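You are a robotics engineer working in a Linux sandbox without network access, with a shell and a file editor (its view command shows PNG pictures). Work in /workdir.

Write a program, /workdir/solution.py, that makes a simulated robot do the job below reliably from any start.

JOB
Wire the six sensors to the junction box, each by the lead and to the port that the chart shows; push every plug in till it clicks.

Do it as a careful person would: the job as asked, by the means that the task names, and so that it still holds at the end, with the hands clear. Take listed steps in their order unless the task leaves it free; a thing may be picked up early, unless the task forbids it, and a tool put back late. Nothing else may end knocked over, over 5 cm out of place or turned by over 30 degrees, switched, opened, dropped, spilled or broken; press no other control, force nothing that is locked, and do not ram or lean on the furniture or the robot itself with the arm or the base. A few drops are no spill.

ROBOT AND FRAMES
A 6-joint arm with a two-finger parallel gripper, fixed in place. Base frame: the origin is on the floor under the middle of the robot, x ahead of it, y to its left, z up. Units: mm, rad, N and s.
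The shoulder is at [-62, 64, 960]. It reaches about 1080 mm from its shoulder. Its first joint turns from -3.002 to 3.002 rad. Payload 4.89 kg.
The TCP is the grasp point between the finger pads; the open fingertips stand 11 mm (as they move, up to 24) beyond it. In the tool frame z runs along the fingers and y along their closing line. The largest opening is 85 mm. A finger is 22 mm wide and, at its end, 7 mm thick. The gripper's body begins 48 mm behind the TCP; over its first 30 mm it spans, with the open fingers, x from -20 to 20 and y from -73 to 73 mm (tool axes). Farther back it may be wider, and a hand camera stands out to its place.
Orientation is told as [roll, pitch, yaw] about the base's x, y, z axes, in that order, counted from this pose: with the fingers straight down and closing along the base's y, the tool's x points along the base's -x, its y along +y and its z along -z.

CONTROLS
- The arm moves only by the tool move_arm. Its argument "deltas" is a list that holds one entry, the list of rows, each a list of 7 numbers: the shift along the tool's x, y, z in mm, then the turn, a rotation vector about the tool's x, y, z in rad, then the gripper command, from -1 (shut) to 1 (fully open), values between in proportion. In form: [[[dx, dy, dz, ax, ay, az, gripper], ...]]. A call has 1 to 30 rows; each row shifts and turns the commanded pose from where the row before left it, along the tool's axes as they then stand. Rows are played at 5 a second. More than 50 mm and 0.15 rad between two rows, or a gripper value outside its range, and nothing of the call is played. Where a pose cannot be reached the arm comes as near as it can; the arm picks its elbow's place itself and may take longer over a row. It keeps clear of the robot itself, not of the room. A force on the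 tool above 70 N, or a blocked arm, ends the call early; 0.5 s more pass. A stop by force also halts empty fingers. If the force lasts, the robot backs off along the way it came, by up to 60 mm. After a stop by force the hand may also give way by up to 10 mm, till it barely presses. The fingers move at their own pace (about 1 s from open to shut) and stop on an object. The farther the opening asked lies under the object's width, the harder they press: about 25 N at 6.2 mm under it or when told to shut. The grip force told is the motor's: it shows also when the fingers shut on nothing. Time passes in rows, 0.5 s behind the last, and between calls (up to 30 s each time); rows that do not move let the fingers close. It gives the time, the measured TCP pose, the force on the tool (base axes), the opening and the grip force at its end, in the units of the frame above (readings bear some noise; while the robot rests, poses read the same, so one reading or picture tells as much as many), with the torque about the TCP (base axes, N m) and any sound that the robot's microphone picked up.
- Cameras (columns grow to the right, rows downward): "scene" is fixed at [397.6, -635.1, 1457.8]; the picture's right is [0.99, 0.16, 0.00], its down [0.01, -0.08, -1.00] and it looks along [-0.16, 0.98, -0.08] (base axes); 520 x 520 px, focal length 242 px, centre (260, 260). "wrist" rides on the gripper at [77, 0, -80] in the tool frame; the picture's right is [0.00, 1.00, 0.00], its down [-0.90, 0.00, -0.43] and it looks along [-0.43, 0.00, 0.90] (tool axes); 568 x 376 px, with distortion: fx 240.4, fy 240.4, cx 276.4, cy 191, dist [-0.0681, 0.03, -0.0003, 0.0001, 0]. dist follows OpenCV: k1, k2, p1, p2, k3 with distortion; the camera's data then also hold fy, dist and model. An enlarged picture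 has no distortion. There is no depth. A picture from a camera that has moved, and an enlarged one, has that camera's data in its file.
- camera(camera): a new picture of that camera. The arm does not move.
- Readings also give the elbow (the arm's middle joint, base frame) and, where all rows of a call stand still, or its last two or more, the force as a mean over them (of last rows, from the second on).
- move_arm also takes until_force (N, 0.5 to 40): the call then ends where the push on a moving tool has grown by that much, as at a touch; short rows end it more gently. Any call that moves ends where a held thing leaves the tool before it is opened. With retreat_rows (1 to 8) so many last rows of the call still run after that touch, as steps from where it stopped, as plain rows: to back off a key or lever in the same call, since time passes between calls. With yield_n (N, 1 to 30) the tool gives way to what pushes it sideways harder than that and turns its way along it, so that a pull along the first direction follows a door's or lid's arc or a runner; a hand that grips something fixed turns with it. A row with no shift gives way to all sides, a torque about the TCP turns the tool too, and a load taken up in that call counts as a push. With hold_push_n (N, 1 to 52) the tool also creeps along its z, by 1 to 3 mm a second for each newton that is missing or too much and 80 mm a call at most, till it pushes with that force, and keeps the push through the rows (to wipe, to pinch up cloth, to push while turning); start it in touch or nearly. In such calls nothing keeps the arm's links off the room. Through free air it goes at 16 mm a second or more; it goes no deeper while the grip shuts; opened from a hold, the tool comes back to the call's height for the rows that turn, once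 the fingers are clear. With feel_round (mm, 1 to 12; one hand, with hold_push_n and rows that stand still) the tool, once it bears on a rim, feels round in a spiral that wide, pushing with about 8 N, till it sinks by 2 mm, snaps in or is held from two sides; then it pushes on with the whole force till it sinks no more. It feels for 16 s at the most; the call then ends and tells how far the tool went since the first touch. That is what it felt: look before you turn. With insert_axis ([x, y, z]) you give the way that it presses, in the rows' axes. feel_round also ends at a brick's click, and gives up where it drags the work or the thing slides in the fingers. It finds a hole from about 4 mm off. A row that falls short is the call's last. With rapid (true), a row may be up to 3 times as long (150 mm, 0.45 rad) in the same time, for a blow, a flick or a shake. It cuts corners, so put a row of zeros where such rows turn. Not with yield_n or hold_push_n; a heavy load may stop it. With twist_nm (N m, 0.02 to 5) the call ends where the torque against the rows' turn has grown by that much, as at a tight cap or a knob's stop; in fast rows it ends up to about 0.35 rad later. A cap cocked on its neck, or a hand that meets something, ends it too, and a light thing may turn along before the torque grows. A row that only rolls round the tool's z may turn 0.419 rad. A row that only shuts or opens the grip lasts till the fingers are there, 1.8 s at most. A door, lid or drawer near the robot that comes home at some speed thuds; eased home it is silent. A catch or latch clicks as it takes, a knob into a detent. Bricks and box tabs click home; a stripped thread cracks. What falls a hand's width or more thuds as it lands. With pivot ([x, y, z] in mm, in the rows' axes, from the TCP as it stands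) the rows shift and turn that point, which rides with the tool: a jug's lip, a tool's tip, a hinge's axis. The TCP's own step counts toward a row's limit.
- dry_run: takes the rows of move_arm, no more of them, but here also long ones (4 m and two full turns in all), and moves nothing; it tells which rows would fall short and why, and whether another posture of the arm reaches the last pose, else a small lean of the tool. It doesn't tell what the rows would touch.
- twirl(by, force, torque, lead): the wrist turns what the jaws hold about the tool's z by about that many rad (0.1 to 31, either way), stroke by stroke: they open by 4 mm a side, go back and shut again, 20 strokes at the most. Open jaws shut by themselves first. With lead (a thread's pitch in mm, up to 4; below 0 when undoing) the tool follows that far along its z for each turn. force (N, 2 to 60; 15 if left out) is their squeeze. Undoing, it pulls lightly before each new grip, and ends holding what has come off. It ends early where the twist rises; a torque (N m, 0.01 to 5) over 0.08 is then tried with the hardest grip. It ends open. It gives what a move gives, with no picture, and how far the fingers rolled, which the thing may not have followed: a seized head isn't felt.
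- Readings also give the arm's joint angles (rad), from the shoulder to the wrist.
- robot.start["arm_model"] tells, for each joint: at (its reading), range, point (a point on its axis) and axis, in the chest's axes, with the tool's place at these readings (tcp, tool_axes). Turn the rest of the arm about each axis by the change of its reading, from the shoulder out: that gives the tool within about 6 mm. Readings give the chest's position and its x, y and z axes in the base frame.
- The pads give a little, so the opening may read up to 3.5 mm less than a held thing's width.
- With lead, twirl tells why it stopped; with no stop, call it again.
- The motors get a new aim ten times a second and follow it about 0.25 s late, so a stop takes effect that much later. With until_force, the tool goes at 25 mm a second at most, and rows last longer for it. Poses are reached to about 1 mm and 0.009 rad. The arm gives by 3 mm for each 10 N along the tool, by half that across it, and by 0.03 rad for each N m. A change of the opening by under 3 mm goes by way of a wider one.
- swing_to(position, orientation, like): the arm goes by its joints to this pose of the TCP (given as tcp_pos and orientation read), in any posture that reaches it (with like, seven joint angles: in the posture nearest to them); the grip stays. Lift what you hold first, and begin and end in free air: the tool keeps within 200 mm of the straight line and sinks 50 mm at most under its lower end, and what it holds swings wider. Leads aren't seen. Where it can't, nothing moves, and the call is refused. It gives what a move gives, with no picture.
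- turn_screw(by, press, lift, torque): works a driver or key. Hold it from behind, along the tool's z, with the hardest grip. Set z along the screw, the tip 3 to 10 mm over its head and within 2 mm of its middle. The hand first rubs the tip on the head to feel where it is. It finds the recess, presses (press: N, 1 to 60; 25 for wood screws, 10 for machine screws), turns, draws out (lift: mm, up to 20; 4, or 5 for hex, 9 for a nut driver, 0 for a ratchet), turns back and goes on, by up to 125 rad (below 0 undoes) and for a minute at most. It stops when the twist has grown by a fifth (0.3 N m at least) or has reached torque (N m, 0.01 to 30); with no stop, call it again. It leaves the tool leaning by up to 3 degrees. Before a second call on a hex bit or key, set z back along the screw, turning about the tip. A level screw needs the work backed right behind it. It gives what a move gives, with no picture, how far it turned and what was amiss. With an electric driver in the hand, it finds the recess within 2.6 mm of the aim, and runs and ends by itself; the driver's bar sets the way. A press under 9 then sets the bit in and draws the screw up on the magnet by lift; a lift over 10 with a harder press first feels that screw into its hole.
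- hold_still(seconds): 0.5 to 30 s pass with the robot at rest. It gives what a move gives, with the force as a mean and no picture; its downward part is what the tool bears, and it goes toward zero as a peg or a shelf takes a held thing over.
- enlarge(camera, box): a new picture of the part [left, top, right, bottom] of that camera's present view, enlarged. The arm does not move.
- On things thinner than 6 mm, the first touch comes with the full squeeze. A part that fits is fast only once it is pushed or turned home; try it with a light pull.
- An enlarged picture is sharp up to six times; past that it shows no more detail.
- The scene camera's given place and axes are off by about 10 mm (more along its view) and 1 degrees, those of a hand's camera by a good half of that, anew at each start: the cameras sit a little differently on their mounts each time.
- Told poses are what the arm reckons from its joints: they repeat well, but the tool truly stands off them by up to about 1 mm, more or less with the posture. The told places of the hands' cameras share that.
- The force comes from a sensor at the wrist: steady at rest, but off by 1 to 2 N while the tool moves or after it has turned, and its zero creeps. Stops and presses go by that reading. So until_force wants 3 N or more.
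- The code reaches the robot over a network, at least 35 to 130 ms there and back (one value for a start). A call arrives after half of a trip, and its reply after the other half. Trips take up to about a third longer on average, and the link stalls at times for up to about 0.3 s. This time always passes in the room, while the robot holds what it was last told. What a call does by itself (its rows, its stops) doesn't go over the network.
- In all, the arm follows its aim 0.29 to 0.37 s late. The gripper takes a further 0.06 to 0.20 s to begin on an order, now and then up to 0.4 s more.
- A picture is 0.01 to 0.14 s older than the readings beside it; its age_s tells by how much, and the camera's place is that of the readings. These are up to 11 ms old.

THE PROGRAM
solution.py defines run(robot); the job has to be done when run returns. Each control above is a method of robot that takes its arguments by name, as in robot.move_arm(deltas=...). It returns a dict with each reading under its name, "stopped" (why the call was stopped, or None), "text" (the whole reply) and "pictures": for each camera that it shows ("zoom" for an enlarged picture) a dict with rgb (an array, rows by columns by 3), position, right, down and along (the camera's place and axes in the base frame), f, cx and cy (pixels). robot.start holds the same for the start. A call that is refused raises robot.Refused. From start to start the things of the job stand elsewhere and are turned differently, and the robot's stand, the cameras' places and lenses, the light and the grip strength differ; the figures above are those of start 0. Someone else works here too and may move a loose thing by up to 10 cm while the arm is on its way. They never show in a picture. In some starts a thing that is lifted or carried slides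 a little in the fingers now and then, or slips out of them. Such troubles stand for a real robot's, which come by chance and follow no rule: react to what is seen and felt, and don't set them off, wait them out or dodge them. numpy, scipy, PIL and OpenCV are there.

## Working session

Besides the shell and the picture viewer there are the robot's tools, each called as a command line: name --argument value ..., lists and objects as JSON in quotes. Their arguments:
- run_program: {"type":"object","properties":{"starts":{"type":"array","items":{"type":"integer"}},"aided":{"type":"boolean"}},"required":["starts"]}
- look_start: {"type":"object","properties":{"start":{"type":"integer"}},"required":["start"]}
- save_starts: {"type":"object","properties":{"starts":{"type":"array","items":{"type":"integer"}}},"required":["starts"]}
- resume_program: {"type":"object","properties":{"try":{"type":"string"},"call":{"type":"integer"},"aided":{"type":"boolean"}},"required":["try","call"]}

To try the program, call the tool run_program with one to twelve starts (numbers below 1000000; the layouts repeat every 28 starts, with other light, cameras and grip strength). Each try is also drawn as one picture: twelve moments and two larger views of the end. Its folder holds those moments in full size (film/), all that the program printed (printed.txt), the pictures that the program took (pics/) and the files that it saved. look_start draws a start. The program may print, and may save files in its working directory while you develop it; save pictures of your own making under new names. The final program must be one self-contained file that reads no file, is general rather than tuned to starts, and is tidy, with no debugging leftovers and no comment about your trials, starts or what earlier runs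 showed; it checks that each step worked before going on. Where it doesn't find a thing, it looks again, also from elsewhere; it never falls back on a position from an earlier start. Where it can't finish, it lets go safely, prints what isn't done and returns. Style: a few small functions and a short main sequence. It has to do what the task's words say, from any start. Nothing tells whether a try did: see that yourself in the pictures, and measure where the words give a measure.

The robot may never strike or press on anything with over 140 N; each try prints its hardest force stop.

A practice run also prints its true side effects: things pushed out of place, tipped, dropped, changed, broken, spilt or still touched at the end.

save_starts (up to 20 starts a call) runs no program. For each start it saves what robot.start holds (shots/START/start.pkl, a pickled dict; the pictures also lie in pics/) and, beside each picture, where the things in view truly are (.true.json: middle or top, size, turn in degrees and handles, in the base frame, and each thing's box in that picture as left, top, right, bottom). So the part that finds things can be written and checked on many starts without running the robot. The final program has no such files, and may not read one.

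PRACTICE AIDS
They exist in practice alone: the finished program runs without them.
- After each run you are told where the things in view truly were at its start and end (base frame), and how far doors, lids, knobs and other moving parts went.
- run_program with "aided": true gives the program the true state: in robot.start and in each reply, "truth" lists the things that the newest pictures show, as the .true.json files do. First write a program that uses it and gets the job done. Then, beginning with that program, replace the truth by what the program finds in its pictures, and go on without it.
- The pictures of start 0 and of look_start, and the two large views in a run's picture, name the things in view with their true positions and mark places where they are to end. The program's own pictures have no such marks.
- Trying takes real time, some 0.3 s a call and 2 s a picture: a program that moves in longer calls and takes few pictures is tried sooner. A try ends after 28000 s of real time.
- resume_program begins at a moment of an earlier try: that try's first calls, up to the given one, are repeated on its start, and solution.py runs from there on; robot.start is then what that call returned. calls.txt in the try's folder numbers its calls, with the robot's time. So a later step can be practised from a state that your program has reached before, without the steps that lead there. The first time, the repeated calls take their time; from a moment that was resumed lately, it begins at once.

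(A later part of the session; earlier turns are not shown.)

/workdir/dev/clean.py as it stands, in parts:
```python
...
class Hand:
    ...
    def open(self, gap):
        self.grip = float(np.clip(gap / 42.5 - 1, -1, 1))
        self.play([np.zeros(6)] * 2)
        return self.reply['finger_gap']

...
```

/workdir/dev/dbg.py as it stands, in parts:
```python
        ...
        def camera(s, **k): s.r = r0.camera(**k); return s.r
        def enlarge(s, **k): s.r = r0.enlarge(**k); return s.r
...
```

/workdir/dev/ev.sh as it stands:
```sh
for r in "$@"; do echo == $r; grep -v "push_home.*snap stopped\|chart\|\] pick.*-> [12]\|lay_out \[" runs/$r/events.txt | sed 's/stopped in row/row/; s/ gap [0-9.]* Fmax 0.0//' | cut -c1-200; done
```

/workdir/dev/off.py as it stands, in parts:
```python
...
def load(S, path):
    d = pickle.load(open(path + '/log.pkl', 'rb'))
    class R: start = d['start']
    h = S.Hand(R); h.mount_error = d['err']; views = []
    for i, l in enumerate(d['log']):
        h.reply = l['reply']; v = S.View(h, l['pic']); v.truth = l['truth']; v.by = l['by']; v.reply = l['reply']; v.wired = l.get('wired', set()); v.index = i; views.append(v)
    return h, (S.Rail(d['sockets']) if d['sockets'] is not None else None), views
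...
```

run_program --starts '[2,3,6,12]' --aided true

```text
start 2: the program ran to its end; ended at 1314 s after 534 calls; force stops 0; side effects: none; picture: runs/011_start2/film.png
truly, at the start (base frame, mm): red sensor lead middle [734.0, 523.0, 743.0]; red sensor plug middle [839.0, 471.0, 747.0], turned -90.0 degrees; red sensor plug middle [876.0, 514.0, 747.0], turned 18.0 degrees; yellow sensor lead middle [282.0, 567.0, 744.0]; yellow sensor plug middle [428.0, 560.0, 747.0], turned 100.0 degrees; yellow sensor plug middle [379.0, 657.0, 747.0], turned 114.0 degrees; blue sensor lead middle [114.0, 510.0, 743.0]; green sensor lead middle [212.0, 550.0, 744.0]; white sensor lead middle [457.0, 451.0, 743.0]; white sensor plug middle [326.0, 453.0, 747.0], turned -103.0 degrees; white sensor plug middle [336.0, 502.0, 747.0], turned -102.0 degrees; purple sensor lead middle [721.0, 542.0, 744.0]; purple sensor plug middle [590.0, 514.0, 747.0], turned -3.0 degrees; purple sensor plug middle [595.0, 582.0, 747.0], turned -87.0 degrees
truly, at the end (base frame, mm): red sensor lead middle [269.0, 561.0, 764.0]; red sensor plug middle [400.0, 666.0, 785.0], turned 8.0 degrees; red sensor plug middle [125.0, 666.0, 785.0], turned 180.0 degrees; yellow sensor lead middle [254.0, 545.0, 757.0]; yellow sensor plug middle [320.0, 666.0, 785.0], turned -4.0 degrees; yellow sensor plug middle [185.0, 666.0, 785.0], turned -180.0 degrees; blue sensor lead middle [320.0, 561.0, 778.0]; blue sensor plug middle [440.0, 666.0, 785.0], turned -22.0 degrees; blue sensor plug middle [245.0, 666.0, 785.0], turned 179.0 degrees; green sensor lead middle [476.0, 556.0, 759.0]; green sensor plug middle [360.0, 666.0, 785.0], turned 0.0 degrees; green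 sensor plug middle [595.0, 666.0, 785.0], turned -166.0 degrees; white sensor lead middle [585.0, 544.0, 757.0]; white sensor plug middle [520.0, 666.0, 785.0], turned 2.0 degrees; purple sensor lead middle [599.0, 553.0, 763.0]; purple sensor plug middle [480.0, 666.0, 785.0], turned -36.0 degrees
wired 12 steps 20 drag 2 fail 4 unplug 2 feel 0 pops 2 thuds 0

start 3: the program did not end by itself; ended at 734 s after 278 calls; force stops 0; side effects: the physics blew up; sw yellow lead is still touched; sw white lead is still touched; picture: runs/011_start3/film.png
truly, at the start (base frame, mm): red sensor lead middle [807.0, 389.0, 745.0]; yellow sensor lead middle [384.0, 579.0, 743.0]; yellow sensor plug middle [496.0, 511.0, 747.0], turned -110.0 degrees; yellow sensor plug middle [513.0, 558.0, 747.0], turned -111.0 degrees; blue sensor lead middle [83.0, 414.0, 744.0]; blue sensor plug middle [207.0, 422.0, 747.0], turned 101.0 degrees; blue sensor plug middle [212.0, 458.0, 747.0], turned 81.0 degrees; green sensor lead middle [98.0, 444.0, 744.0]; green sensor plug middle [-26.0, 486.0, 747.0], turned 36.0 degrees; green sensor plug middle [-2.0, 528.0, 747.0], turned -119.0 degrees; white sensor lead middle [472.0, 458.0, 743.0]; white sensor plug middle [358.0, 406.0, 747.0], turned -67.0 degrees; white sensor plug middle [338.0, 452.0, 747.0], turned -67.0 degrees; purple sensor lead middle [709.0, 491.0, 743.0]; purple sensor plug middle [578.0, 487.0, 747.0], turned -97.0 degrees; purple sensor plug middle [586.0, 536.0, 747.0], turned -102.0 degrees

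start 6: the program ran to its end; ended at 974 s after 402 calls; force stops 0; side effects: none; picture: runs/011_start6/film.png
truly, at the start (base frame, mm): red sensor lead middle [687.0, 434.0, 744.0]; red sensor plug middle [825.0, 431.0, 747.0], turned -84.0 degrees; red sensor plug middle [804.0, 477.0, 747.0], turned 100.0 degrees; yellow sensor lead middle [301.0, 542.0, 743.0]; yellow sensor plug middle [428.0, 574.0, 747.0], turned -65.0 degrees; yellow sensor plug middle [408.0, 619.0, 747.0], turned -66.0 degrees; blue sensor lead middle [114.0, 475.0, 743.0]; blue sensor plug middle [237.0, 430.0, 747.0], turned 81.0 degrees; blue sensor plug middle [245.0, 479.0, 747.0], turned 82.0 degrees; green sensor lead middle [166.0, 642.0, 743.0]; green sensor plug middle [44.0, 596.0, 747.0], turned -79.0 degrees; green sensor plug middle [34.0, 645.0, 747.0], turned -79.0 degrees; white sensor lead middle [531.0, 460.0, 745.0]; white sensor plug middle [401.0, 447.0, 747.0], turned 89.0 degrees; white sensor plug middle [403.0, 476.0, 747.0], turned 90.0 degrees; purple sensor lead middle [721.0, 562.0, 743.0]
truly, at the end (base frame, mm): red sensor lead middle [264.0, 560.0, 767.0]; red sensor plug middle [400.0, 666.0, 785.0], turned 135.0 degrees; red sensor plug middle [125.0, 666.0, 785.0], turned 178.0 degrees; yellow sensor lead middle [257.0, 543.0, 759.0]; yellow sensor plug middle [320.0, 666.0, 785.0], turned 169.0 degrees; yellow sensor plug middle [185.0, 666.0, 785.0], turned 180.0 degrees; blue sensor lead middle [342.0, 548.0, 761.0]; blue sensor plug middle [440.0, 666.0, 785.0], turned 172.0 degrees; blue sensor plug middle [245.0, 666.0, 785.0], turned 177.0 degrees; green sensor lead middle [490.0, 556.0, 762.0]; green sensor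 plug middle [360.0, 666.0, 785.0], turned -1.0 degrees; green sensor plug middle [595.0, 666.0, 785.0], turned -95.0 degrees; white sensor lead middle [560.0, 557.0, 769.0]; white sensor plug middle [655.0, 666.0, 785.0], turned -1.0 degrees; white sensor plug middle [520.0, 666.0, 785.0], turned 180.0 degrees; purple sensor lead middle [595.0, 555.0, 759.0]
wired 12 steps 12 drag 0 fail 0 unplug 0 feel 0 pops 0 thuds 0

start 12: the program ran to its end; ended at 1190 s after 476 calls; force stops 0; side effects: none; picture: runs/011_start12/film.png
truly, at the start (base frame, mm): red sensor lead middle [635.0, 473.0, 744.0]; red sensor plug middle [763.0, 497.0, 747.0], turned -74.0 degrees; red sensor plug middle [753.0, 530.0, 747.0], turned 109.0 degrees; yellow sensor lead middle [273.0, 592.0, 743.0]; yellow sensor plug middle [405.0, 584.0, 747.0], turned -83.0 degrees; yellow sensor plug middle [398.0, 634.0, 747.0], turned -83.0 degrees; blue sensor lead middle [30.0, 468.0, 741.0]; blue sensor plug middle [155.0, 513.0, 747.0], turned -59.0 degrees; blue sensor plug middle [128.0, 555.0, 747.0], turned -59.0 degrees; green sensor lead middle [108.0, 702.0, 743.0]; green sensor plug middle [-16.0, 667.0, 747.0], turned -80.0 degrees; green sensor plug middle [-24.0, 716.0, 747.0], turned -80.0 degrees; white sensor lead middle [532.0, 481.0, 744.0]; white sensor plug middle [405.0, 481.0, 747.0], turned 76.0 degrees; white sensor plug middle [407.0, 531.0, 747.0], turned 77.0 degrees; purple sensor lead middle [738.0, 581.0, 743.0]
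truly, at the end (base frame, mm): red sensor lead middle [214.0, 614.0, 774.0]; red sensor plug middle [75.0, 716.0, 785.0], turned 0.0 degrees; red sensor plug middle [350.0, 716.0, 785.0], turned 179.0 degrees; yellow sensor lead middle [202.0, 593.0, 760.0]; yellow sensor plug middle [270.0, 716.0, 785.0], turned 136.0 degrees; yellow sensor plug middle [135.0, 716.0, 785.0], turned 7.0 degrees; blue sensor lead middle [292.0, 597.0, 763.0]; blue sensor plug middle [390.0, 716.0, 785.0], turned 1.0 degrees; blue sensor plug middle [195.0, 716.0, 785.0], turned 178.0 degrees; green sensor lead middle [426.0, 605.0, 759.0]; green sensor plug middle [310.0, 716.0, 785.0], turned 0.0 degrees; green sensor plug middle [545.0, 716.0, 785.0], turned -158.0 degrees; white sensor lead middle [540.0, 593.0, 761.0]; white sensor plug middle [470.0, 716.0, 785.0], turned 0.0 degrees; white sensor plug middle [605.0, 716.0, 785.0], turned -1.0 degrees; purple sensor lead middle [547.0, 602.0, 767.0]
wired 12 steps 16 drag 0 fail 4 unplug 1 feel 0 pops 1 thuds 0
```

```bash
cd /workdir && sh dev/ev.sh 011_start2 011_start3; ls runs/011_start3; cat runs/011_start3/printed.txt; tail -5 runs/011_start3/calls.txt
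```

```text
== 011_start2
[v16 t41] choose  -> yellow +1[   5. -123.]/-80 s1.09
[v17 t56] pick +1[   5. -123.]/-80 s1.09 -> True gap 13.7 Fmax 0.5
[v17 t56] plan [-419. -214.]
[v18 t114] seat [-1.5  0.2 17. ] pitch 5 clear 2.21
[v18 t118] aim 3 -> True gap 13.3 Fmax 2.3
[v18 t122] wire yellow 1.00 -> True
[v22 t131] choose  -> yellow +0[-391. -201.]/82 s1.20
[v23 t147] pick +0[-391. -201.]/82 s1.20 -> True gap 13.3 Fmax 0.5
[v24 t164] seat [-1.6  0.2 21. ] pitch -1 clear 2.16
[v24 t167] aim 1 -> True gap 13.3 Fmax 1.2
[v24 t171]      push_home [-235.1  -18.    21.4] F [ -1.1 -18.9   1.4] gap 13.3 snap None 
[v24 t171] wire yellow 0.00 -> True gap 13.3 Fmax 19.0
[v28 t181] choose  -> white +1[ -82. -180.]/78 s1.16
[v29 t196] pick +1[ -82. -180.]/78 s1.16 -> True gap 13.3 Fmax 0.6
[v29 t196] plan [  47. -159.]
[v30 t244] seat [-1.4  0.2 17.6] pitch -0 clear 2.37
[v30 t248] aim 10 -> True gap 13.3 Fmax 1.1
[v30 t252] wire white 1.00 -> True
[v34 t261] choose  -> white +0[  75. -161.]/51 s1.19
[v35 t275] pick +0[  75. -161.]/51 s1.19 -> True gap 13.7 Fmax 0.6
[v36 t287] seat [-1.4  0.2 17.6] pitch -0 clear 2.41
[v36 t290] aim 8 -> True gap 13.7 Fmax 0.9
[v36 t294] wire white 0.00 -> True
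[v40 t303] choose  -> green +1[-355. -125.]/91 s1.19
[v41 t318] pick +1[-355. -125.]/91 s1.19 -> True gap 13.3 Fmax 2.8
[v41 t318] plan [  -0. -159.]
[v42 t371] seat [-1.3  0.2 17.4] pitch -1 clear 2.10
[v42 t374] aim 9 -> True gap 13.3 Fmax 1.0
[v42 t378] wire green 1.00 -> True
[v46 t388] choose  -> green +0[  40. -158.]/49 s1.21
[v47 t402] pick +0[  40. -158.]/49 s1.21 -> True gap 14.0 Fmax 0.5
[v48 t416] seat [-1.9  0.2 18.2] pitch -1 clear 2.02
[v48 t419] aim 4 -> True gap 14.0 Fmax 1.0
[v48 t423] wire green 0.00 -> True
[v52 t433] choose  -> blue +1[-187. -239.]/-111 s1.19
[v53 t448] pick +1[-187. -239.]/-111 s1.19 -> True gap 14.0 Fmax 0.9
[v53 t448] plan [-296. -133.]
[v54 t501] seat [-1.8  0.2 16.6] pitch 1 clear 2.09
[v54 t504] aim 6 -> True gap 13.3 Fmax 3.3
[v54 t508] wire blue 1.00 -> True
[v58 t517] choose  -> blue +0[-286. -160.]/76 s1.18
[v59 t531] pick +0[-286. -160.]/76 s1.18 -> True gap 14.0 Fmax 0.9
[v60 t545] seat [-2.   0.2 17.8] pitch -0 clear 2.10
[v60 t548] aim 2 -> True gap 14.0 Fmax 1.1
[v60 t553] wire blue 0.00 -> True
[v64 t562] choose  -> purple -1[ 150. -166.]/88 s1.20
[v65 t576] pick -1[ 150. -166.]/88 s1.20 -> True gap 13.7 Fmax 0.4
[v65 t576] plan [ 245. -214.]
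[v66 t624] seat [-1.5  0.2 17.1] pitch 2 clear 2.01
[v66 t628] aim 7 -> True gap 13.3 Fmax 1.1
[v66 t632]      push_home [ 60.  -17.2  17.8] F [ -1.9 -19.1   1. ] gap 13.3 snap None 
[v66 t632] wire purple -1.00 -> True gap 13.3 Fmax 19.2
[v70 t642] choose  -> purple +0[ 207. -224.]/-78 s1.20
[v71 t656] pick +0[ 207. -224.]/-78 s1.20 -> True gap 14.0 Fmax 0.7
[v72 t671] seat [-1.6  0.2 21. ] pitch -1 clear 2.07
[v72 t674] aim 11 -> True gap 14.0 Fmax 1.9
[v72 t679] wire purple 0.00 -> True
[v76 t688] choose  -> red None
[v76 t713] drag red -> True gap 2.9 Fmax 1.3
[v80 t723] choose  -> red +1[ 330. -145.]/-99 s1.11
[v81 t736]      pick [ 328.1 -143.9   -6.9] F [-0.  -0.1  0.7] gap 24.1  row 10: F much  
[v81 t736] pick +1[ 330. -145.]/-99 s1.11 -> False
[v85 t747] choose  -> red -1[ 350. -134.]/-107 s1.04
[v86 t758]      pick [ 347.8 -134.1   -7.1] F [0.2 0.3 1.1] gap 24.1  row 10: F much  
[v86 t758] pick -1[ 350. -134.]/-107 s1.04 -> False
[v90 t769] choose  -> red None
[v90 t794] drag red -> True gap 2.9 Fmax 2.1
[v94 t804] choose  -> red +1[ 306. -252.]/-100 s1.19
[v95 t818] pick +1[ 306. -252.]/-100 s1.19 -> True gap 14.0 Fmax 0.3
[v95 t818] plan [-280. -161.]
[v96 t881] seat [-1.9  0.2 18. ] pitch -1 clear 2.09
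[v96 t884] aim 5 -> True gap 13.7 Fmax 3.3
[v96 t889]      push_home [-19.9 -18.4  18.6] F [ -1.6 -18.9   3.4] gap 13.7 snap None 
[v96 t889] wire red 1.00 -> True gap 13.7 Fmax 19.3
[v100 t899] choose  -> red +0[-180. -121.]/47 s1.21
[v101 t906] pick +0[-180. -121.]/47 s1.21 -> False
[v105 t916] choose  -> red +0[-179. -121.]/47 s1.21
[v106 t923] pick +0[-179. -121.]/47 s1.21 -> False
[v110 t933] choose  -> red None
[v110 t944] grip_wired 5 -> True gap 13.7 Fmax 0.6
[v110 t948]      unplug [-20.2 -72.   18.2] F [-0.4  0.5 -0.3] gap 13.7 pop None 
[v110 t948] unplug 5 -> True gap 13.7 Fmax 0.7
[v110 t948] plan [-284. -161.]
[v111 t1000] seat [-7.1  0.2 19.3] pitch 0 clear 1.82
[v111 t1003] aim 5 -> True gap 13.7 Fmax 0.8
[v111 t1007]      push_home [-20.1 -22.6  19.3] F [ -2.  -18.2   1.7] gap 13.7 snap None 
[v111 t1007] wire red 0 -> True gap 13.7 Fmax 18.4
[v115 t1017] choose  -> red None
[v115 t1028] grip_wired 5 -> True gap 13.7 Fmax 0.6
[v115 t1032]      unplug [-20.8 -71.3  18.3] F [ 0.2  0.5 -0.5] gap 13.7 pop None 
[v115 t1032] unplug 5 -> True gap 13.7 Fmax 0.7
[v115 t1032] plan [-339. -159.]
[v116 t1087] seat [-5.6  0.2 18.6] pitch -3 clear 1.92
[v116 t1090] aim 5 -> True gap 13.7 Fmax 0.8
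[v116 t1094] wire red 0 -> True
[v120 t1104] choose  -> red +0[-340. -152.]/104 s1.18
[v121 t1118] pick +0[-340. -152.]/104 s1.18 -> True gap 14.0 Fmax 0.9
[v122 t1129] seat [-0.8  0.2 21.7] pitch -0 clear 2.05
[v122 t1132] aim 0 -> True gap 14.0 Fmax 1.7
[v122 t1137]      push_home [-295.1  -17.2   22.4] F [ -0.5 -18.    4.1] gap 14.0 snap None 
[v122 t1137] wire red 0.00 -> True gap 14.0 Fmax 18.5
[v122 t1149] grip_wired 0 -> True gap 14.0 Fmax 0.8
[v122 t1151]      press_all [-294.9  -22.    18.4] F [ 0.4 -0.8  0.2] gap 14.0  row 9: F much a 
[v122 t1163] grip_wired 1 -> True gap 13.3 Fmax 0.4
[v122 t1165]      press_all [-234.9  -22.1   18.5] F [-0.6 -1.1 -0.4] gap 13.3  row 8: F much a 
[v122 t1177] grip_wired 2 -> True gap 14.0 Fmax 0.9
[v122 t1180]      press_all [-174.9  -21.3   18.4] F [-0.2 -0.7  0.1] gap 14.0  row 9: F much a 
[v122 t1192] grip_wired 3 -> True gap 13.3 Fmax 0.1
[v122 t1194]      press_all [-100.1  -21.5   18.6] F [-0.2 -0.5  0. ] gap 13.3  row 8: F much a 
[v122 t1205] grip_wired 4 -> True gap 14.0 Fmax 0.4
[v122 t1207]      press_all [-59.8 -21.7  18.4] F [ 0.2 -0.9  0.4] gap 14.0  row 9: F much a 
[v122 t1219] grip_wired 5 -> True gap 13.7 Fmax 0.6
[v122 t1221]      press_all [-19.6 -22.1  18.2] F [ 0.1 -1.2  0.1] gap 13.7  row 9: F much a 
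[v122 t1233] grip_wired 6 -> True gap 13.3 Fmax 0.5
[v122 t1235]      press_all [ 19.8 -21.4  18.7] F [ 0.5 -0.4 -0.2] gap 13.3  row 9: F much a 
[v122 t1246] grip_wired 7 -> True gap 13.3 Fmax 0.5
[v122 t1249]      press_all [ 60.3 -22.2  18.4] F [-0.4 -1.2  0.1] gap 13.3  row 8: F much a 
[v122 t1260] grip_wired 8 -> True gap 13.7 Fmax 0.2
[v122 t1263]      press_all [100.2 -21.5  18.2] F [-0.7 -1.2 -0.2] gap 13.7  row 9: F much a 
[v122 t1275] grip_wired 9 -> True gap 13.3 Fmax 0.4
[v122 t1277]      press_all [175.  -22.3  17.6] F [ 0.7 -0.9  0. ] gap 13.3  row 8: F much a 
[v122 t1288] grip_wired 10 -> True gap 13.7 Fmax 0.6
[v122 t1291]      press_all [233.5 -21.7  17.8] F [ 0.2 -0.9 -0.7] gap 13.7  row 9: F much a 
[v122 t1303] grip_wired 11 -> True gap 14.0 Fmax 0.9
[v122 t1305]      press_all [290.1 -21.6  16.3] F [-0.5 -1.1  0. ] gap 14.0  row 9: F much a 
== 011_start3
calls.txt
film
film.png
pics
printed.txt
solution.py
274 714.4 s move_arm
275 719.8 s move_arm
276 721.2 s move_arm
277 731.9 s move_arm
278 733.6 s move_armgrep: runs/011_start3/events.txt: No such file or directory
```

View /workdir/runs/011_start3/film.png

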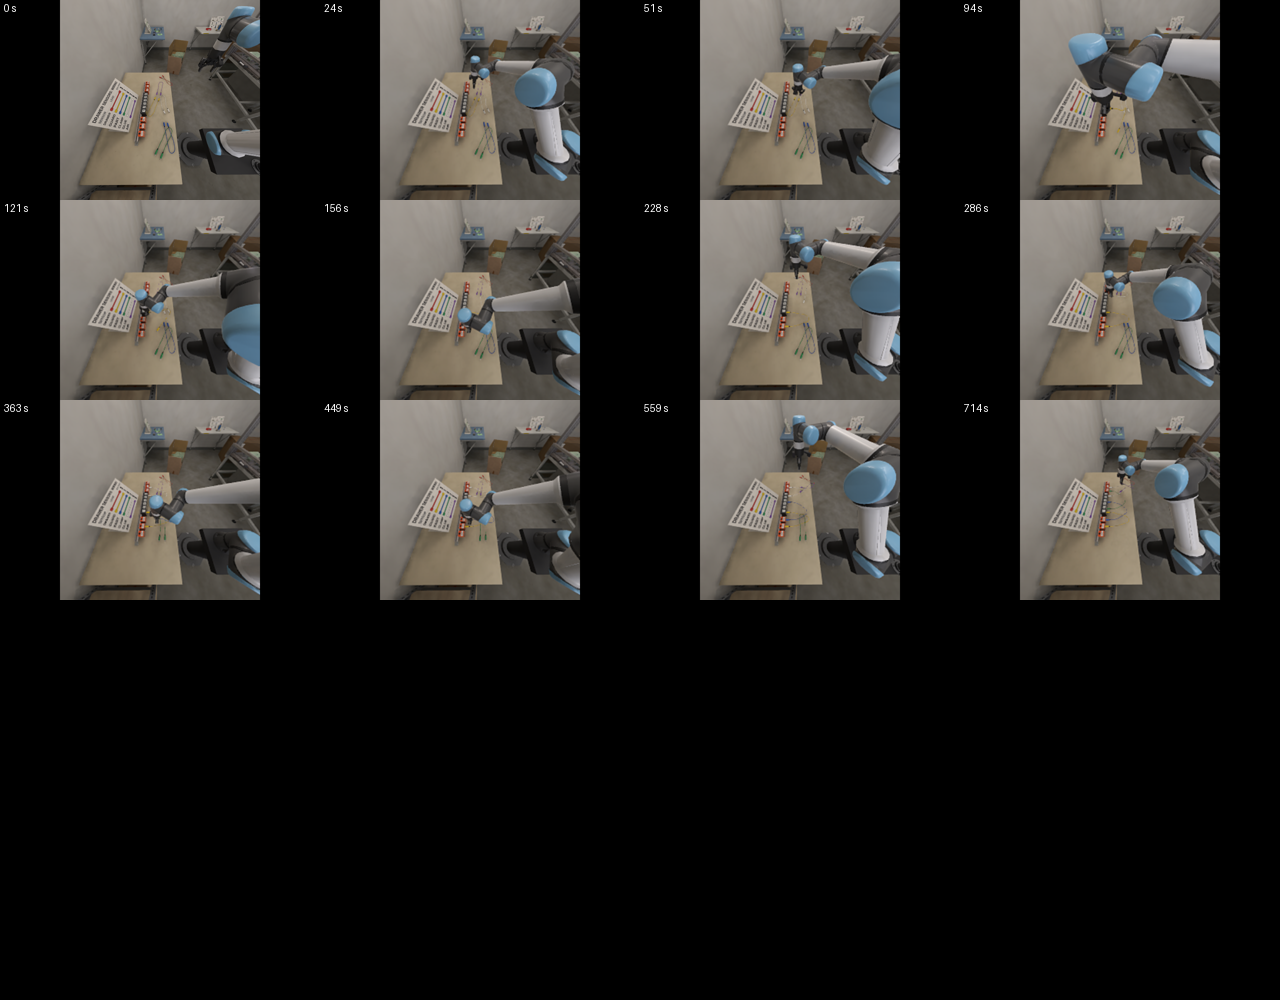

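```bash
cd /workdir && tail -22 runs/011_start3/calls.txt; ls runs/011_start3/pics | tail -8; ls runs/011_start3/film; sh dev/ev.sh 011_start12 | grep -v "seat\|aim\|grip_wired\|press_all"; cat dev/mont.py
```

```text
257 680.6 s move_arm
258 685.2 s move_arm
259 687.6 s move_arm
260 689.4 s move_arm
261 691.8 s move_arm
262 691.9 s enlarge
263 692.0 s enlarge
264 695.6 s move_arm
265 695.7 s enlarge
266 695.8 s enlarge
267 698.5 s move_arm
268 702.4 s move_arm
269 703.8 s move_arm
270 703.9 s enlarge
271 705.5 s move_arm
272 708.7 s move_arm
273 710.3 s move_arm
274 714.4 s move_arm
275 719.8 s move_arm
276 721.2 s move_arm
277 731.9 s move_arm
278 733.6 s move_arm
307_zoom.json
307_zoom.png
309_zoom.json
309_zoom.png
310_zoom.json
310_zoom.png
314_zoom.json
314_zoom.png
00_0s.png
01_24s.png
02_51s.png
03_94s.png
04_121s.png
05_156s.png
06_228s.png
07_286s.png
08_363s.png
09_449s.png
10_559s.png
11_714s.png
== 011_start12
[v16 t41] choose  -> yellow +1[  33. -148.]/-82 s1.06
[v17 t56] pick +1[  33. -148.]/-82 s1.06 -> True gap 13.2 Fmax 0.5
[v17 t56] plan [-419. -159.]
[v18 t123] wire yellow 1.00 -> True
[v22 t132] choose  -> yellow +0[-345. -119.]/83 s1.17
[v23 t148] pick +0[-345. -119.]/83 s1.17 -> True gap 14.1 Fmax 0.3
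[v24 t169] wire yellow 0.00 -> True
[v28 t178] choose  -> white +1[  35. -201.]/78 s1.14
[v29 t193] pick +1[  35. -201.]/78 s1.14 -> True gap 14.1 Fmax 1.1
[v29 t193] plan [ -20. -159.]
[v30 t250] wire white 1.00 -> True
[v34 t259] choose  -> white +0[  42. -201.]/77 s1.15
[v35 t274] pick +0[  42. -201.]/77 s1.15 -> True gap 13.6 Fmax 0.5
[v36 t295] wire white 0.00 -> True
[v40 t304] choose  -> green +1[-395.  -16.]/100 s1.20
[v41 t319] pick +1[-395.  -16.]/100 s1.20 -> True gap 13.2 Fmax 1.1
[v41 t319] plan [ -14. -159.]
[v42 t381]      push_home [174.7 -17.9  21.9] F [ -0.7 -16.    1.8] gap 13.2 snap None 
[v42 t381] wire green 1.00 -> True gap 13.2 Fmax 16.1
[v46 t390] choose  -> green +0[  53. -161.]/66 s1.14
[v47 t405] pick +0[  53. -161.]/66 s1.14 -> True gap 14.1 Fmax 0.5
[v48 t426] wire green 0.00 -> True
[v52 t436] choose  -> blue +1[-216. -220.]/-58 s1.15
[v53 t451] pick +1[-216. -220.]/-58 s1.15 -> True gap 14.1 Fmax 0.5
[v53 t451] plan [-300. -131.]
[v54 t511]      push_home [ 19.6 -19.   17.9] F [ -3.6 -15.5   0.9] gap 13.2 snap None 
[v54 t511] wire blue 1.00 -> True gap 13.2 Fmax 15.9
[v58 t520] choose  -> blue +0[-284. -134.]/69 s1.13
[v59 t534] pick +0[-284. -134.]/69 s1.13 -> True gap 14.1 Fmax 0.5
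[v60 t555] wire blue 0.00 -> True
[v64 t564] choose  -> red -1[ 288. -199.]/-91 s1.20
[v65 t578] pick -1[ 288. -199.]/-91 s1.20 -> True gap 13.2 Fmax 0.4
[v65 t578] plan [ -63. -148.]
[v66 t649] wire red -1.00 -> False gap 13.2 Fmax 1.1
[v70 t659] choose  -> purple -1[ 237. -149.]/79 s1.16
[v71 t672] pick -1[ 237. -149.]/79 s1.16 -> True gap 13.2 Fmax 0.7
[v71 t672] plan [ 273. -214.]
[v72 t728]      push_home [ 59.7 -18.4  18.9] F [ -4.3 -15.    3.7] gap 13.2 snap None 
[v72 t728] wire purple -1.00 -> True gap 13.2 Fmax 16.0
[v76 t738] choose  -> purple +0[ 219. -229.]/-82 s1.16
[v77 t752] pick +0[ 219. -229.]/-82 s1.16 -> True gap 14.1 Fmax 0.7
[v78 t775] wire purple 0.00 -> True
[v82 t784] choose  -> red -1[-441. -146.]/31 s1.15
[v83 t797] pick -1[-441. -146.]/31 s1.15 -> True gap 14.1 Fmax 0.6
[v83 t797] plan [-290. -159.]
[v84 t855] wire red -1.00 -> True
[v88 t865] choose  -> red +0[-222. -176.]/46 s1.17
[v89 t872] pick +0[-222. -176.]/46 s1.17 -> False
[v93 t882] choose  -> red +0[-222. -176.]/46 s1.17
[v94 t889] pick +0[-222. -176.]/46 s1.17 -> False
[v98 t898] choose  -> red None
[v98 t913]      unplug [-18.8 -71.2  17.5] F [-0.5  0.2 -0.3] gap 13.6 pop None 
[v98 t913] unplug 5 -> True gap 13.6 Fmax 0.6
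[v98 t913] plan [-303. -159.]
[v99 t973]      push_home [-20.5 -21.6  17.9] F [ -2.8 -17.2   2.9] gap 13.2 snap None 
[v99 t973] wire red 0 -> True gap 13.2 Fmax 17.7
[v103 t983] choose  -> red +0[-280. -169.]/82 s1.15
[v104 t997] pick +0[-280. -169.]/82 s1.15 -> True gap 13.6 Fmax 0.7
[v105 t1016] wire red 0.00 -> True
import sys, cv2, numpy as np
# usage: mont.py out cols scale rot files...
out, cols, sc, rot = sys.argv[1], int(sys.argv[2]), float(sys.argv[3]), int(sys.argv[4])
ims = []
for f in sys.argv[5:]:
    im = cv2.imread(f)
    if rot: im = im[::-1, ::-1].copy()
    im = cv2.resize(im, None, fx=sc, fy=sc, interpolation=cv2.INTER_CUBIC if sc > 1 else cv2.INTER_AREA)
    cv2.putText(im, '/'.join(f.split('/')[-3:])[-40:], (4, 14), cv2.FONT_HERSHEY_SIMPLEX, .45, (0, 255, 255), 1)
    ims.append(im)
h = max(i.shape[0] for i in ims); w = max(i.shape[1] for i in ims)
rows = (len(ims) + cols - 1) // cols
M = np.zeros((rows * h, cols * w, 3), np.uint8)
for k, im in enumerate(ims):
    M[k // cols * h:k // cols * h + im.shape[0], k % cols * w:k % cols * w + im.shape[1]] = im
cv2.imwrite(out, M)
```

```bash
cd /workdir && cd runs/011_start3/pics && ls *_zoom.png | tail -5 && cd ../../.. && python dev/mont.py o.png 3 0.7 0 $(ls runs/011_start3/pics/*_zoom.png | tail -5) runs/011_start3/film/11_714s.png; python -c "
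import cv2; print(cv2.imread('o.png').shape)"; cat runs/011_start3/pics/314_zoom.json | head -30
```

```text
306_zoom.png
307_zoom.png
309_zoom.png
310_zoom.png
314_zoom.png
(560, 1344, 3)
{"position": [667.1, 397.0, 911.0], "right": [-0.9697, 0.2443, 0.0006], "down": [0.2205, 0.8739, 0.4332], "along": [0.1053, 0.4203, -0.9013], "f": 410.6, "cx": 277.6, "cy": 307.4, "age_s": 0.091}
```

View /workdir/o.png

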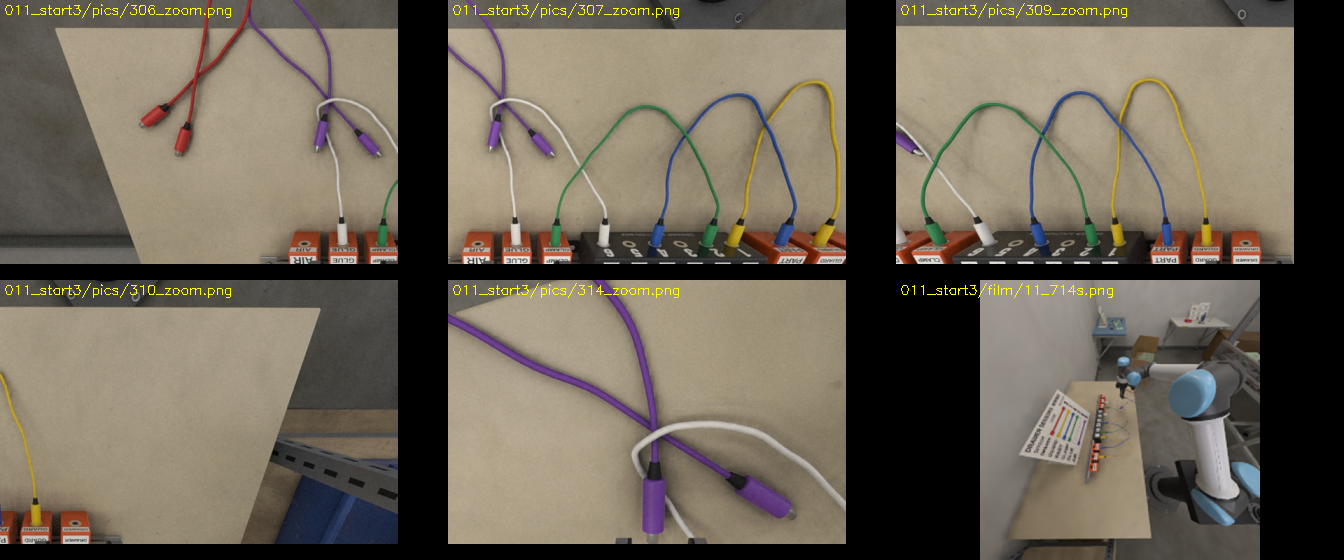

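```bash
cd /workdir && python - <<'E'
import json,glob
for f in sorted(glob.glob('runs/011_start3/pics/*_zoom.json')):
    j=json.load(open(f)); print(f[-13:-10], [round(x) for x in j['position']], round(j['f']), round(j['cx']), end=' | ')
E
```

```text
022 [184, 403, 862] 518 272 | 025 [420, 403, 861] 519 269 | 027 [654, 402, 861] 518 270 | 030 [419, 494, 1133] 346 279 | 032 [660, 426, 1146] 382 480 | 033 [660, 426, 1146] 382 88 | 036 [140, 427, 1144] 382 480 | 037 [140, 427, 1144] 382 88 | 042 [419, 540, 911] 411 278 | 059 [319, 507, 884] 583 251 | 068 [140, 427, 1146] 382 480 | 069 [140, 427, 1146] 382 88 | 072 [659, 427, 1145] 382 480 | 073 [659, 427, 1145] 382 88 | 078 [234, 472, 910] 411 278 | 087 [185, 507, 884] 583 251 | 095 [140, 426, 1145] 382 480 | 096 [140, 426, 1145] 382 88 | 098 [660, 427, 1144] 382 480 | 099 [659, 427, 1144] 382 88 | 104 [413, 487, 910] 411 278 | 118 [656, 506, 884] 583 251 | 126 [659, 427, 1146] 382 480 | 127 [659, 427, 1146] 382 88 | 130 [140, 425, 1145] 382 480 | 131 [140, 425, 1145] 382 88 | 135 [551, 436, 910] 411 278 | 143 [520, 506, 883] 583 251 | 151 [660, 426, 1145] 382 480 | 152 [660, 426, 1145] 382 88 | 155 [140, 428, 1147] 382 480 | 156 [140, 428, 1147] 382 88 | 160 [131, 446, 910] 411 278 | 174 [245, 506, 883] 583 251 | 181 [140, 426, 1146] 382 480 | 182 [140, 426, 1146] 382 88 | 185 [659, 427, 1146] 382 480 | 186 [659, 427, 1146] 382 88 | 202 [244, 506, 882] 583 251 | 209 [140, 426, 1145] 382 480 | 210 [140, 426, 1145] 382 88 | 212 [660, 426, 1145] 382 480 | 213 [660, 426, 1145] 382 88 | 218 [346, 486, 911] 411 278 | 225 [439, 507, 884] 583 251 | 233 [661, 428, 1146] 382 480 | 234 [661, 428, 1146] 382 88 | 236 [140, 425, 1144] 382 480 | 237 [140, 425, 1144] 382 88 | 241 [657, 480, 911] 411 278 | 255 [660, 427, 1146] 382 480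 | 256 [660, 427, 1146] 382 88 | 258 [139, 425, 1147] 382 480 | 259 [139, 425, 1147] 382 88 | 263 [178, 447, 911] 411 278 | 275 [359, 507, 882] 583 251 | 283 [140, 427, 1146] 382 480 | 284 [140, 427, 1146] 382 88 | 286 [660, 428, 1147] 382 480 | 287 [660, 428, 1147] 382 88 | 291 [430, 421, 910] 411 278 | 299 [595, 506, 884] 583 251 | 306 [659, 427, 1146] 382 480 | 307 [659, 426, 1146] 382 88 | 309 [140, 428, 1144] 382 480 | 310 [140, 428, 1144] 382 88 | 314 [667, 397, 911] 411 278 | 
```

```bash
cd /workdir && P=runs/011_start3/pics; python dev/mont.py o.png 4 0.6 1 $(for k in 032 098 126 151 185 212 233 241 255 286 306 202; do echo $P/${k}_zoom.png; done)
```

```text
(no output)
```

View /workdir/o.png

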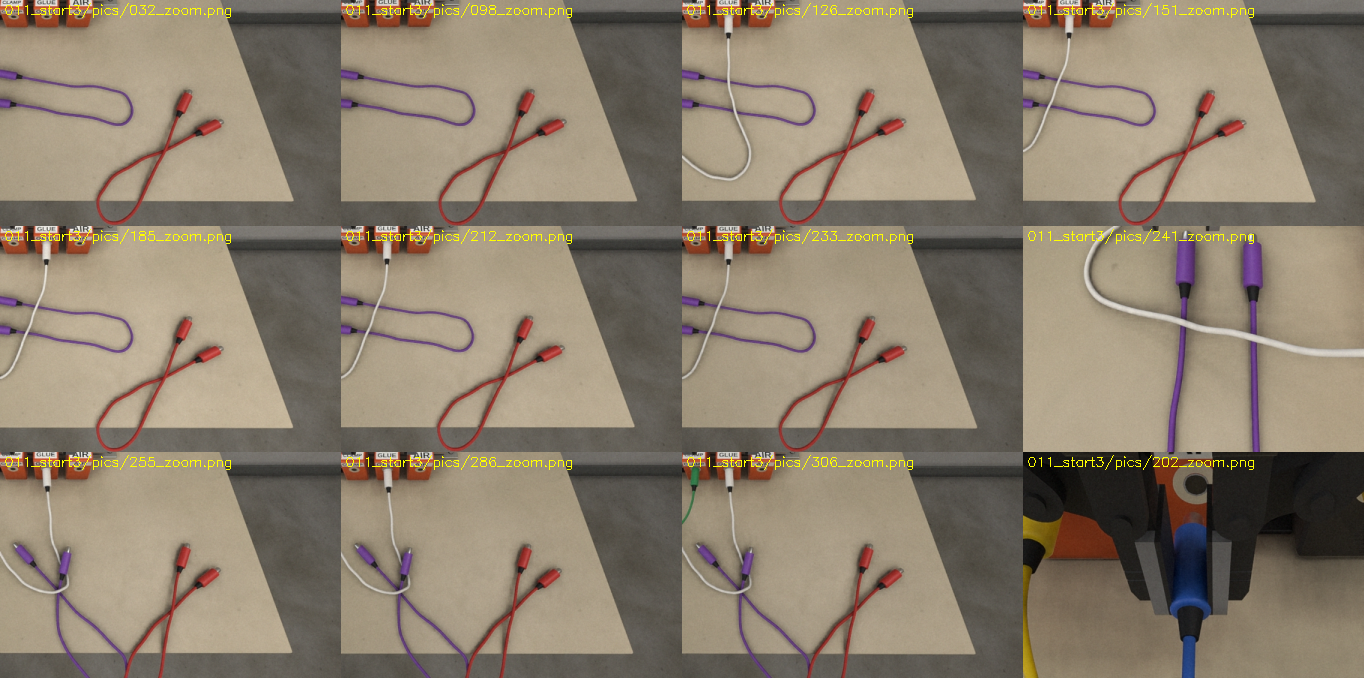

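```bash
cd /workdir && sed -n 205,232p runs/011_start3/calls.txt | tr '\n' ';'; ls runs/011_start3/pics | sed -n 1,400p | tr '\n' ' ' | sed 's/_zoom.json//g; s/_zoom.png/z/g' | cut -c1-600; python dev/mont.py o.png 2 1.3 0 runs/011_start3/film/10_559s.png runs/011_start3/film/11_714s.png
```

```text
205 526.6 s move_arm;206 530.8 s move_arm;207 536.7 s move_arm;208 538.1 s move_arm;209 550.3 s move_arm;210 553.3 s move_arm;211 555.4 s move_arm;212 557.0 s move_arm;213 559.4 s move_arm;214 559.5 s enlarge;215 559.6 s enlarge;216 563.2 s move_arm;217 563.4 s enlarge;218 563.5 s enlarge;219 566.5 s move_arm;220 570.2 s move_arm;221 571.6 s move_arm;222 571.7 s enlarge;223 573.2 s move_arm;224 576.6 s move_arm;225 578.2 s move_arm;226 582.3 s move_arm;227 606.5 s move_arm;228 610.8 s move_arm;229 615.4 s move_arm;230 621.0 s move_arm;231 628.6 s move_arm;232 632.6 s move_arm;000_scene.json 000_scene.png 000_wrist.json 000_wrist.png 002_wrist.json 002_wrist.png 005_wrist.json 005_wrist.png 007_wrist.json 007_wrist.png 010_wrist.json 010_wrist.png 012_wrist.json 012_wrist.png 015_wrist.json 015_wrist.png 017_wrist.json 017_wrist.png 020_wrist.json 020_wrist.png 022 022z 025 025z 027 027z 030 030z 032 032z 033 033z 036 036z 037 037z 042 042z 059 059z 068 068z 069 069z 072 072z 073 073z 078 078z 087 087z 095 095z 096 096z 098 098z 099 099z 104 104z 118 118z 126 126z 127 127z 130 130z 131 131z 135 135z 143 143z 151 151z 152 152z 155 155z 156 156z 160 160z 174 174z 181 
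```

View /workdir/o.png

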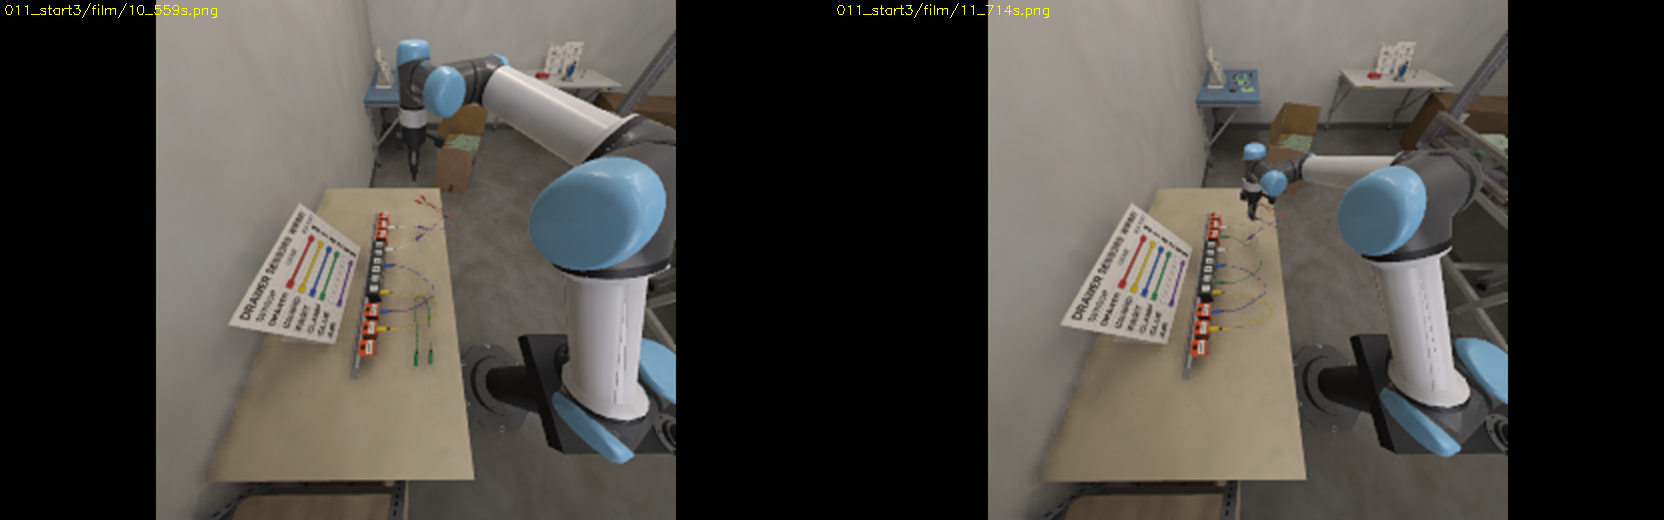

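```bash
cd /workdir && sh dev/ev.sh 011_start12 | grep -A4 "v65 t578. plan"; cat dev/ih.py; python dev/ih.py 3 0.8 011_start2:100 011_start2:80 011_start2:85 011_start12:88 011_start12:65 011_start12:64
```

```text
[v65 t578] plan [ -63. -148.]
[v66 t632] seat [-0.6  0.  16.1] pitch 9 clear 1.78
[v66 t632] aim 0 -> False gap 13.2 Fmax 5.0
[v66 t649] wire red -1.00 -> False gap 13.2 Fmax 1.1
[v70 t659] choose  -> purple -1[ 237. -149.]/79 s1.16
# usage: ih.py cols scale run:v run:v ...   (v = log count after the picture, as printed in events)
import sys; sys.path.insert(0,'dev')
from off import *
import cv2
S = module('clean.py'); cols, sc = int(sys.argv[1]), float(sys.argv[2]); ims = []; C = {}
for a in sys.argv[3:]:
    r, v = a.split(':')
    if r not in C: C[r] = load(S, 'runs/' + r)
    V = C[r][2][int(v) - 1]
    im = cv2.resize(V.rgb[::-1, ::-1, ::-1], (int(568*sc), int(376*sc)), interpolation=cv2.INTER_AREA); cv2.putText(im, a, (4, 16), 0, .5, (0,255,255), 1); ims.append(im)
while len(ims) % cols: ims.append(ims[0]*0)
cv2.imwrite('o.png', np.vstack([np.hstack(ims[i:i+cols]) for i in range(0, len(ims), cols)]))
```

View /workdir/o.png

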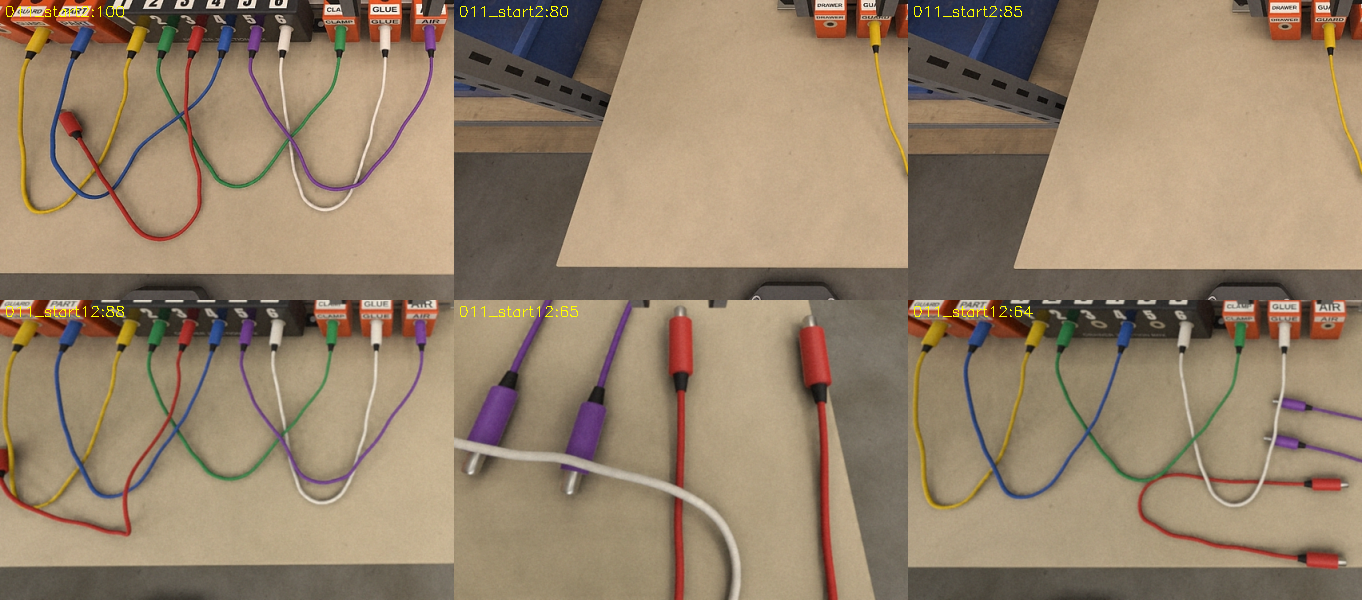

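```bash
cd /workdir
cat > solution.py <<'E'
import numpy as np
def run(robot):
    s = robot.start
    print(s['tcp_pos'], s['orientation'], s['wrist_force'], s['finger_gap'], s['stopped'])
    robot.camera(camera='wrist'); robot.enlarge(camera='wrist', box=[130, 80, 430, 280])
    for k in range(5):
        r = robot.move_arm(deltas=[[[0, 0, 5, 0, 0, 0, -1]] * 2 + [[0, 0, 0, 0, 0, 0, -1]] * 2])
        print(r['tcp_pos'], r['wrist_force'], r['finger_gap'], r['stopped'], flush=True)
        robot.camera(camera='wrist')
E
```

```text
(no output)
```

resume_program --try "011_start3" --call 277

```text
start 3: the program ran to its end; ended at 741 s after 12 calls; force stops 0; side effects: sw purple lead a is still touched; picture: runs/012_start3/film.png
truly, at the start (base frame, mm): red sensor lead middle [807.0, 389.0, 745.0]; yellow sensor lead middle [384.0, 579.0, 743.0]; yellow sensor plug middle [496.0, 511.0, 747.0], turned -110.0 degrees; yellow sensor plug middle [513.0, 558.0, 747.0], turned -111.0 degrees; blue sensor lead middle [83.0, 414.0, 744.0]; blue sensor plug middle [207.0, 422.0, 747.0], turned 101.0 degrees; blue sensor plug middle [212.0, 458.0, 747.0], turned 81.0 degrees; green sensor lead middle [98.0, 444.0, 744.0]; green sensor plug middle [-26.0, 486.0, 747.0], turned 36.0 degrees; green sensor plug middle [-2.0, 528.0, 747.0], turned -119.0 degrees; white sensor lead middle [472.0, 458.0, 743.0]; white sensor plug middle [358.0, 406.0, 747.0], turned -67.0 degrees; white sensor plug middle [338.0, 452.0, 747.0], turned -67.0 degrees; purple sensor lead middle [709.0, 491.0, 743.0]; purple sensor plug middle [578.0, 487.0, 747.0], turned -97.0 degrees; purple sensor plug middle [586.0, 536.0, 747.0], turned -102.0 degrees
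truly, at the end (base frame, mm): red sensor lead middle [826.0, 369.0, 742.0]; red sensor plug middle [919.0, 451.0, 747.0], turned 122.0 degrees; red sensor plug middle [887.0, 482.0, 747.0], turned 150.0 degrees; yellow sensor lead middle [257.0, 493.0, 760.0]; yellow sensor plug middle [320.0, 616.0, 785.0], turned 1.0 degrees; yellow sensor plug middle [185.0, 616.0, 785.0], turned -180.0 degrees; blue sensor lead middle [348.0, 499.0, 759.0]; blue sensor plug middle [245.0, 616.0, 785.0], turned -107.0 degrees; green sensor lead middle [478.0, 504.0, 765.0]; green sensor plug middle [360.0, 616.0, 785.0], turned -5.0 degrees; white sensor lead middle [662.0, 519.0, 777.0]; white sensor plug middle [526.0, 614.0, 785.0], turned 15.0 degrees; purple sensor lead middle [696.0, 371.0, 743.0]; purple sensor plug middle [747.0, 484.0, 770.0], turned 31.0 degrees; purple sensor plug middle [625.0, 488.0, 747.0], turned 31.0 degrees
[746.5, 483.9, 836.9] [0.011, 0.0, 1.527] [-5.2, 4.2, -1.4] 13.6 stopped in row 4: the force on the tool changed by as much as was asked; the commanded pose now lies on the row's line, as far along as the tool got
[746.9, 483.5, 827.5] [-4.9, 3.7, -0.9] 13.6 None
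[746.5, 482.9, 817.7] [-4.6, 3.3, -0.9] 13.6 None
[746.1, 483.3, 808.3] [-4.7, 3.9, -0.1] 13.6 None
[746.8, 483.3, 798.0] [-4.0, 2.8, 0.3] 13.6 None
[746.8, 483.2, 787.9] [-3.8, 3.3, -0.1] 13.6 None
```

```bash
cd /workdir && ls runs/012_start3/pics | grep png | tail -9; python dev/mont.py o.png 3 0.8 1 $(ls runs/012_start3/pics/*.png | tail -7 | sed -n '1p;2p;7p')
```

```text
324_wrist.png
325_zoom.png
327_wrist.png
329_wrist.png
331_wrist.png
333_wrist.png
335_wrist.png
```

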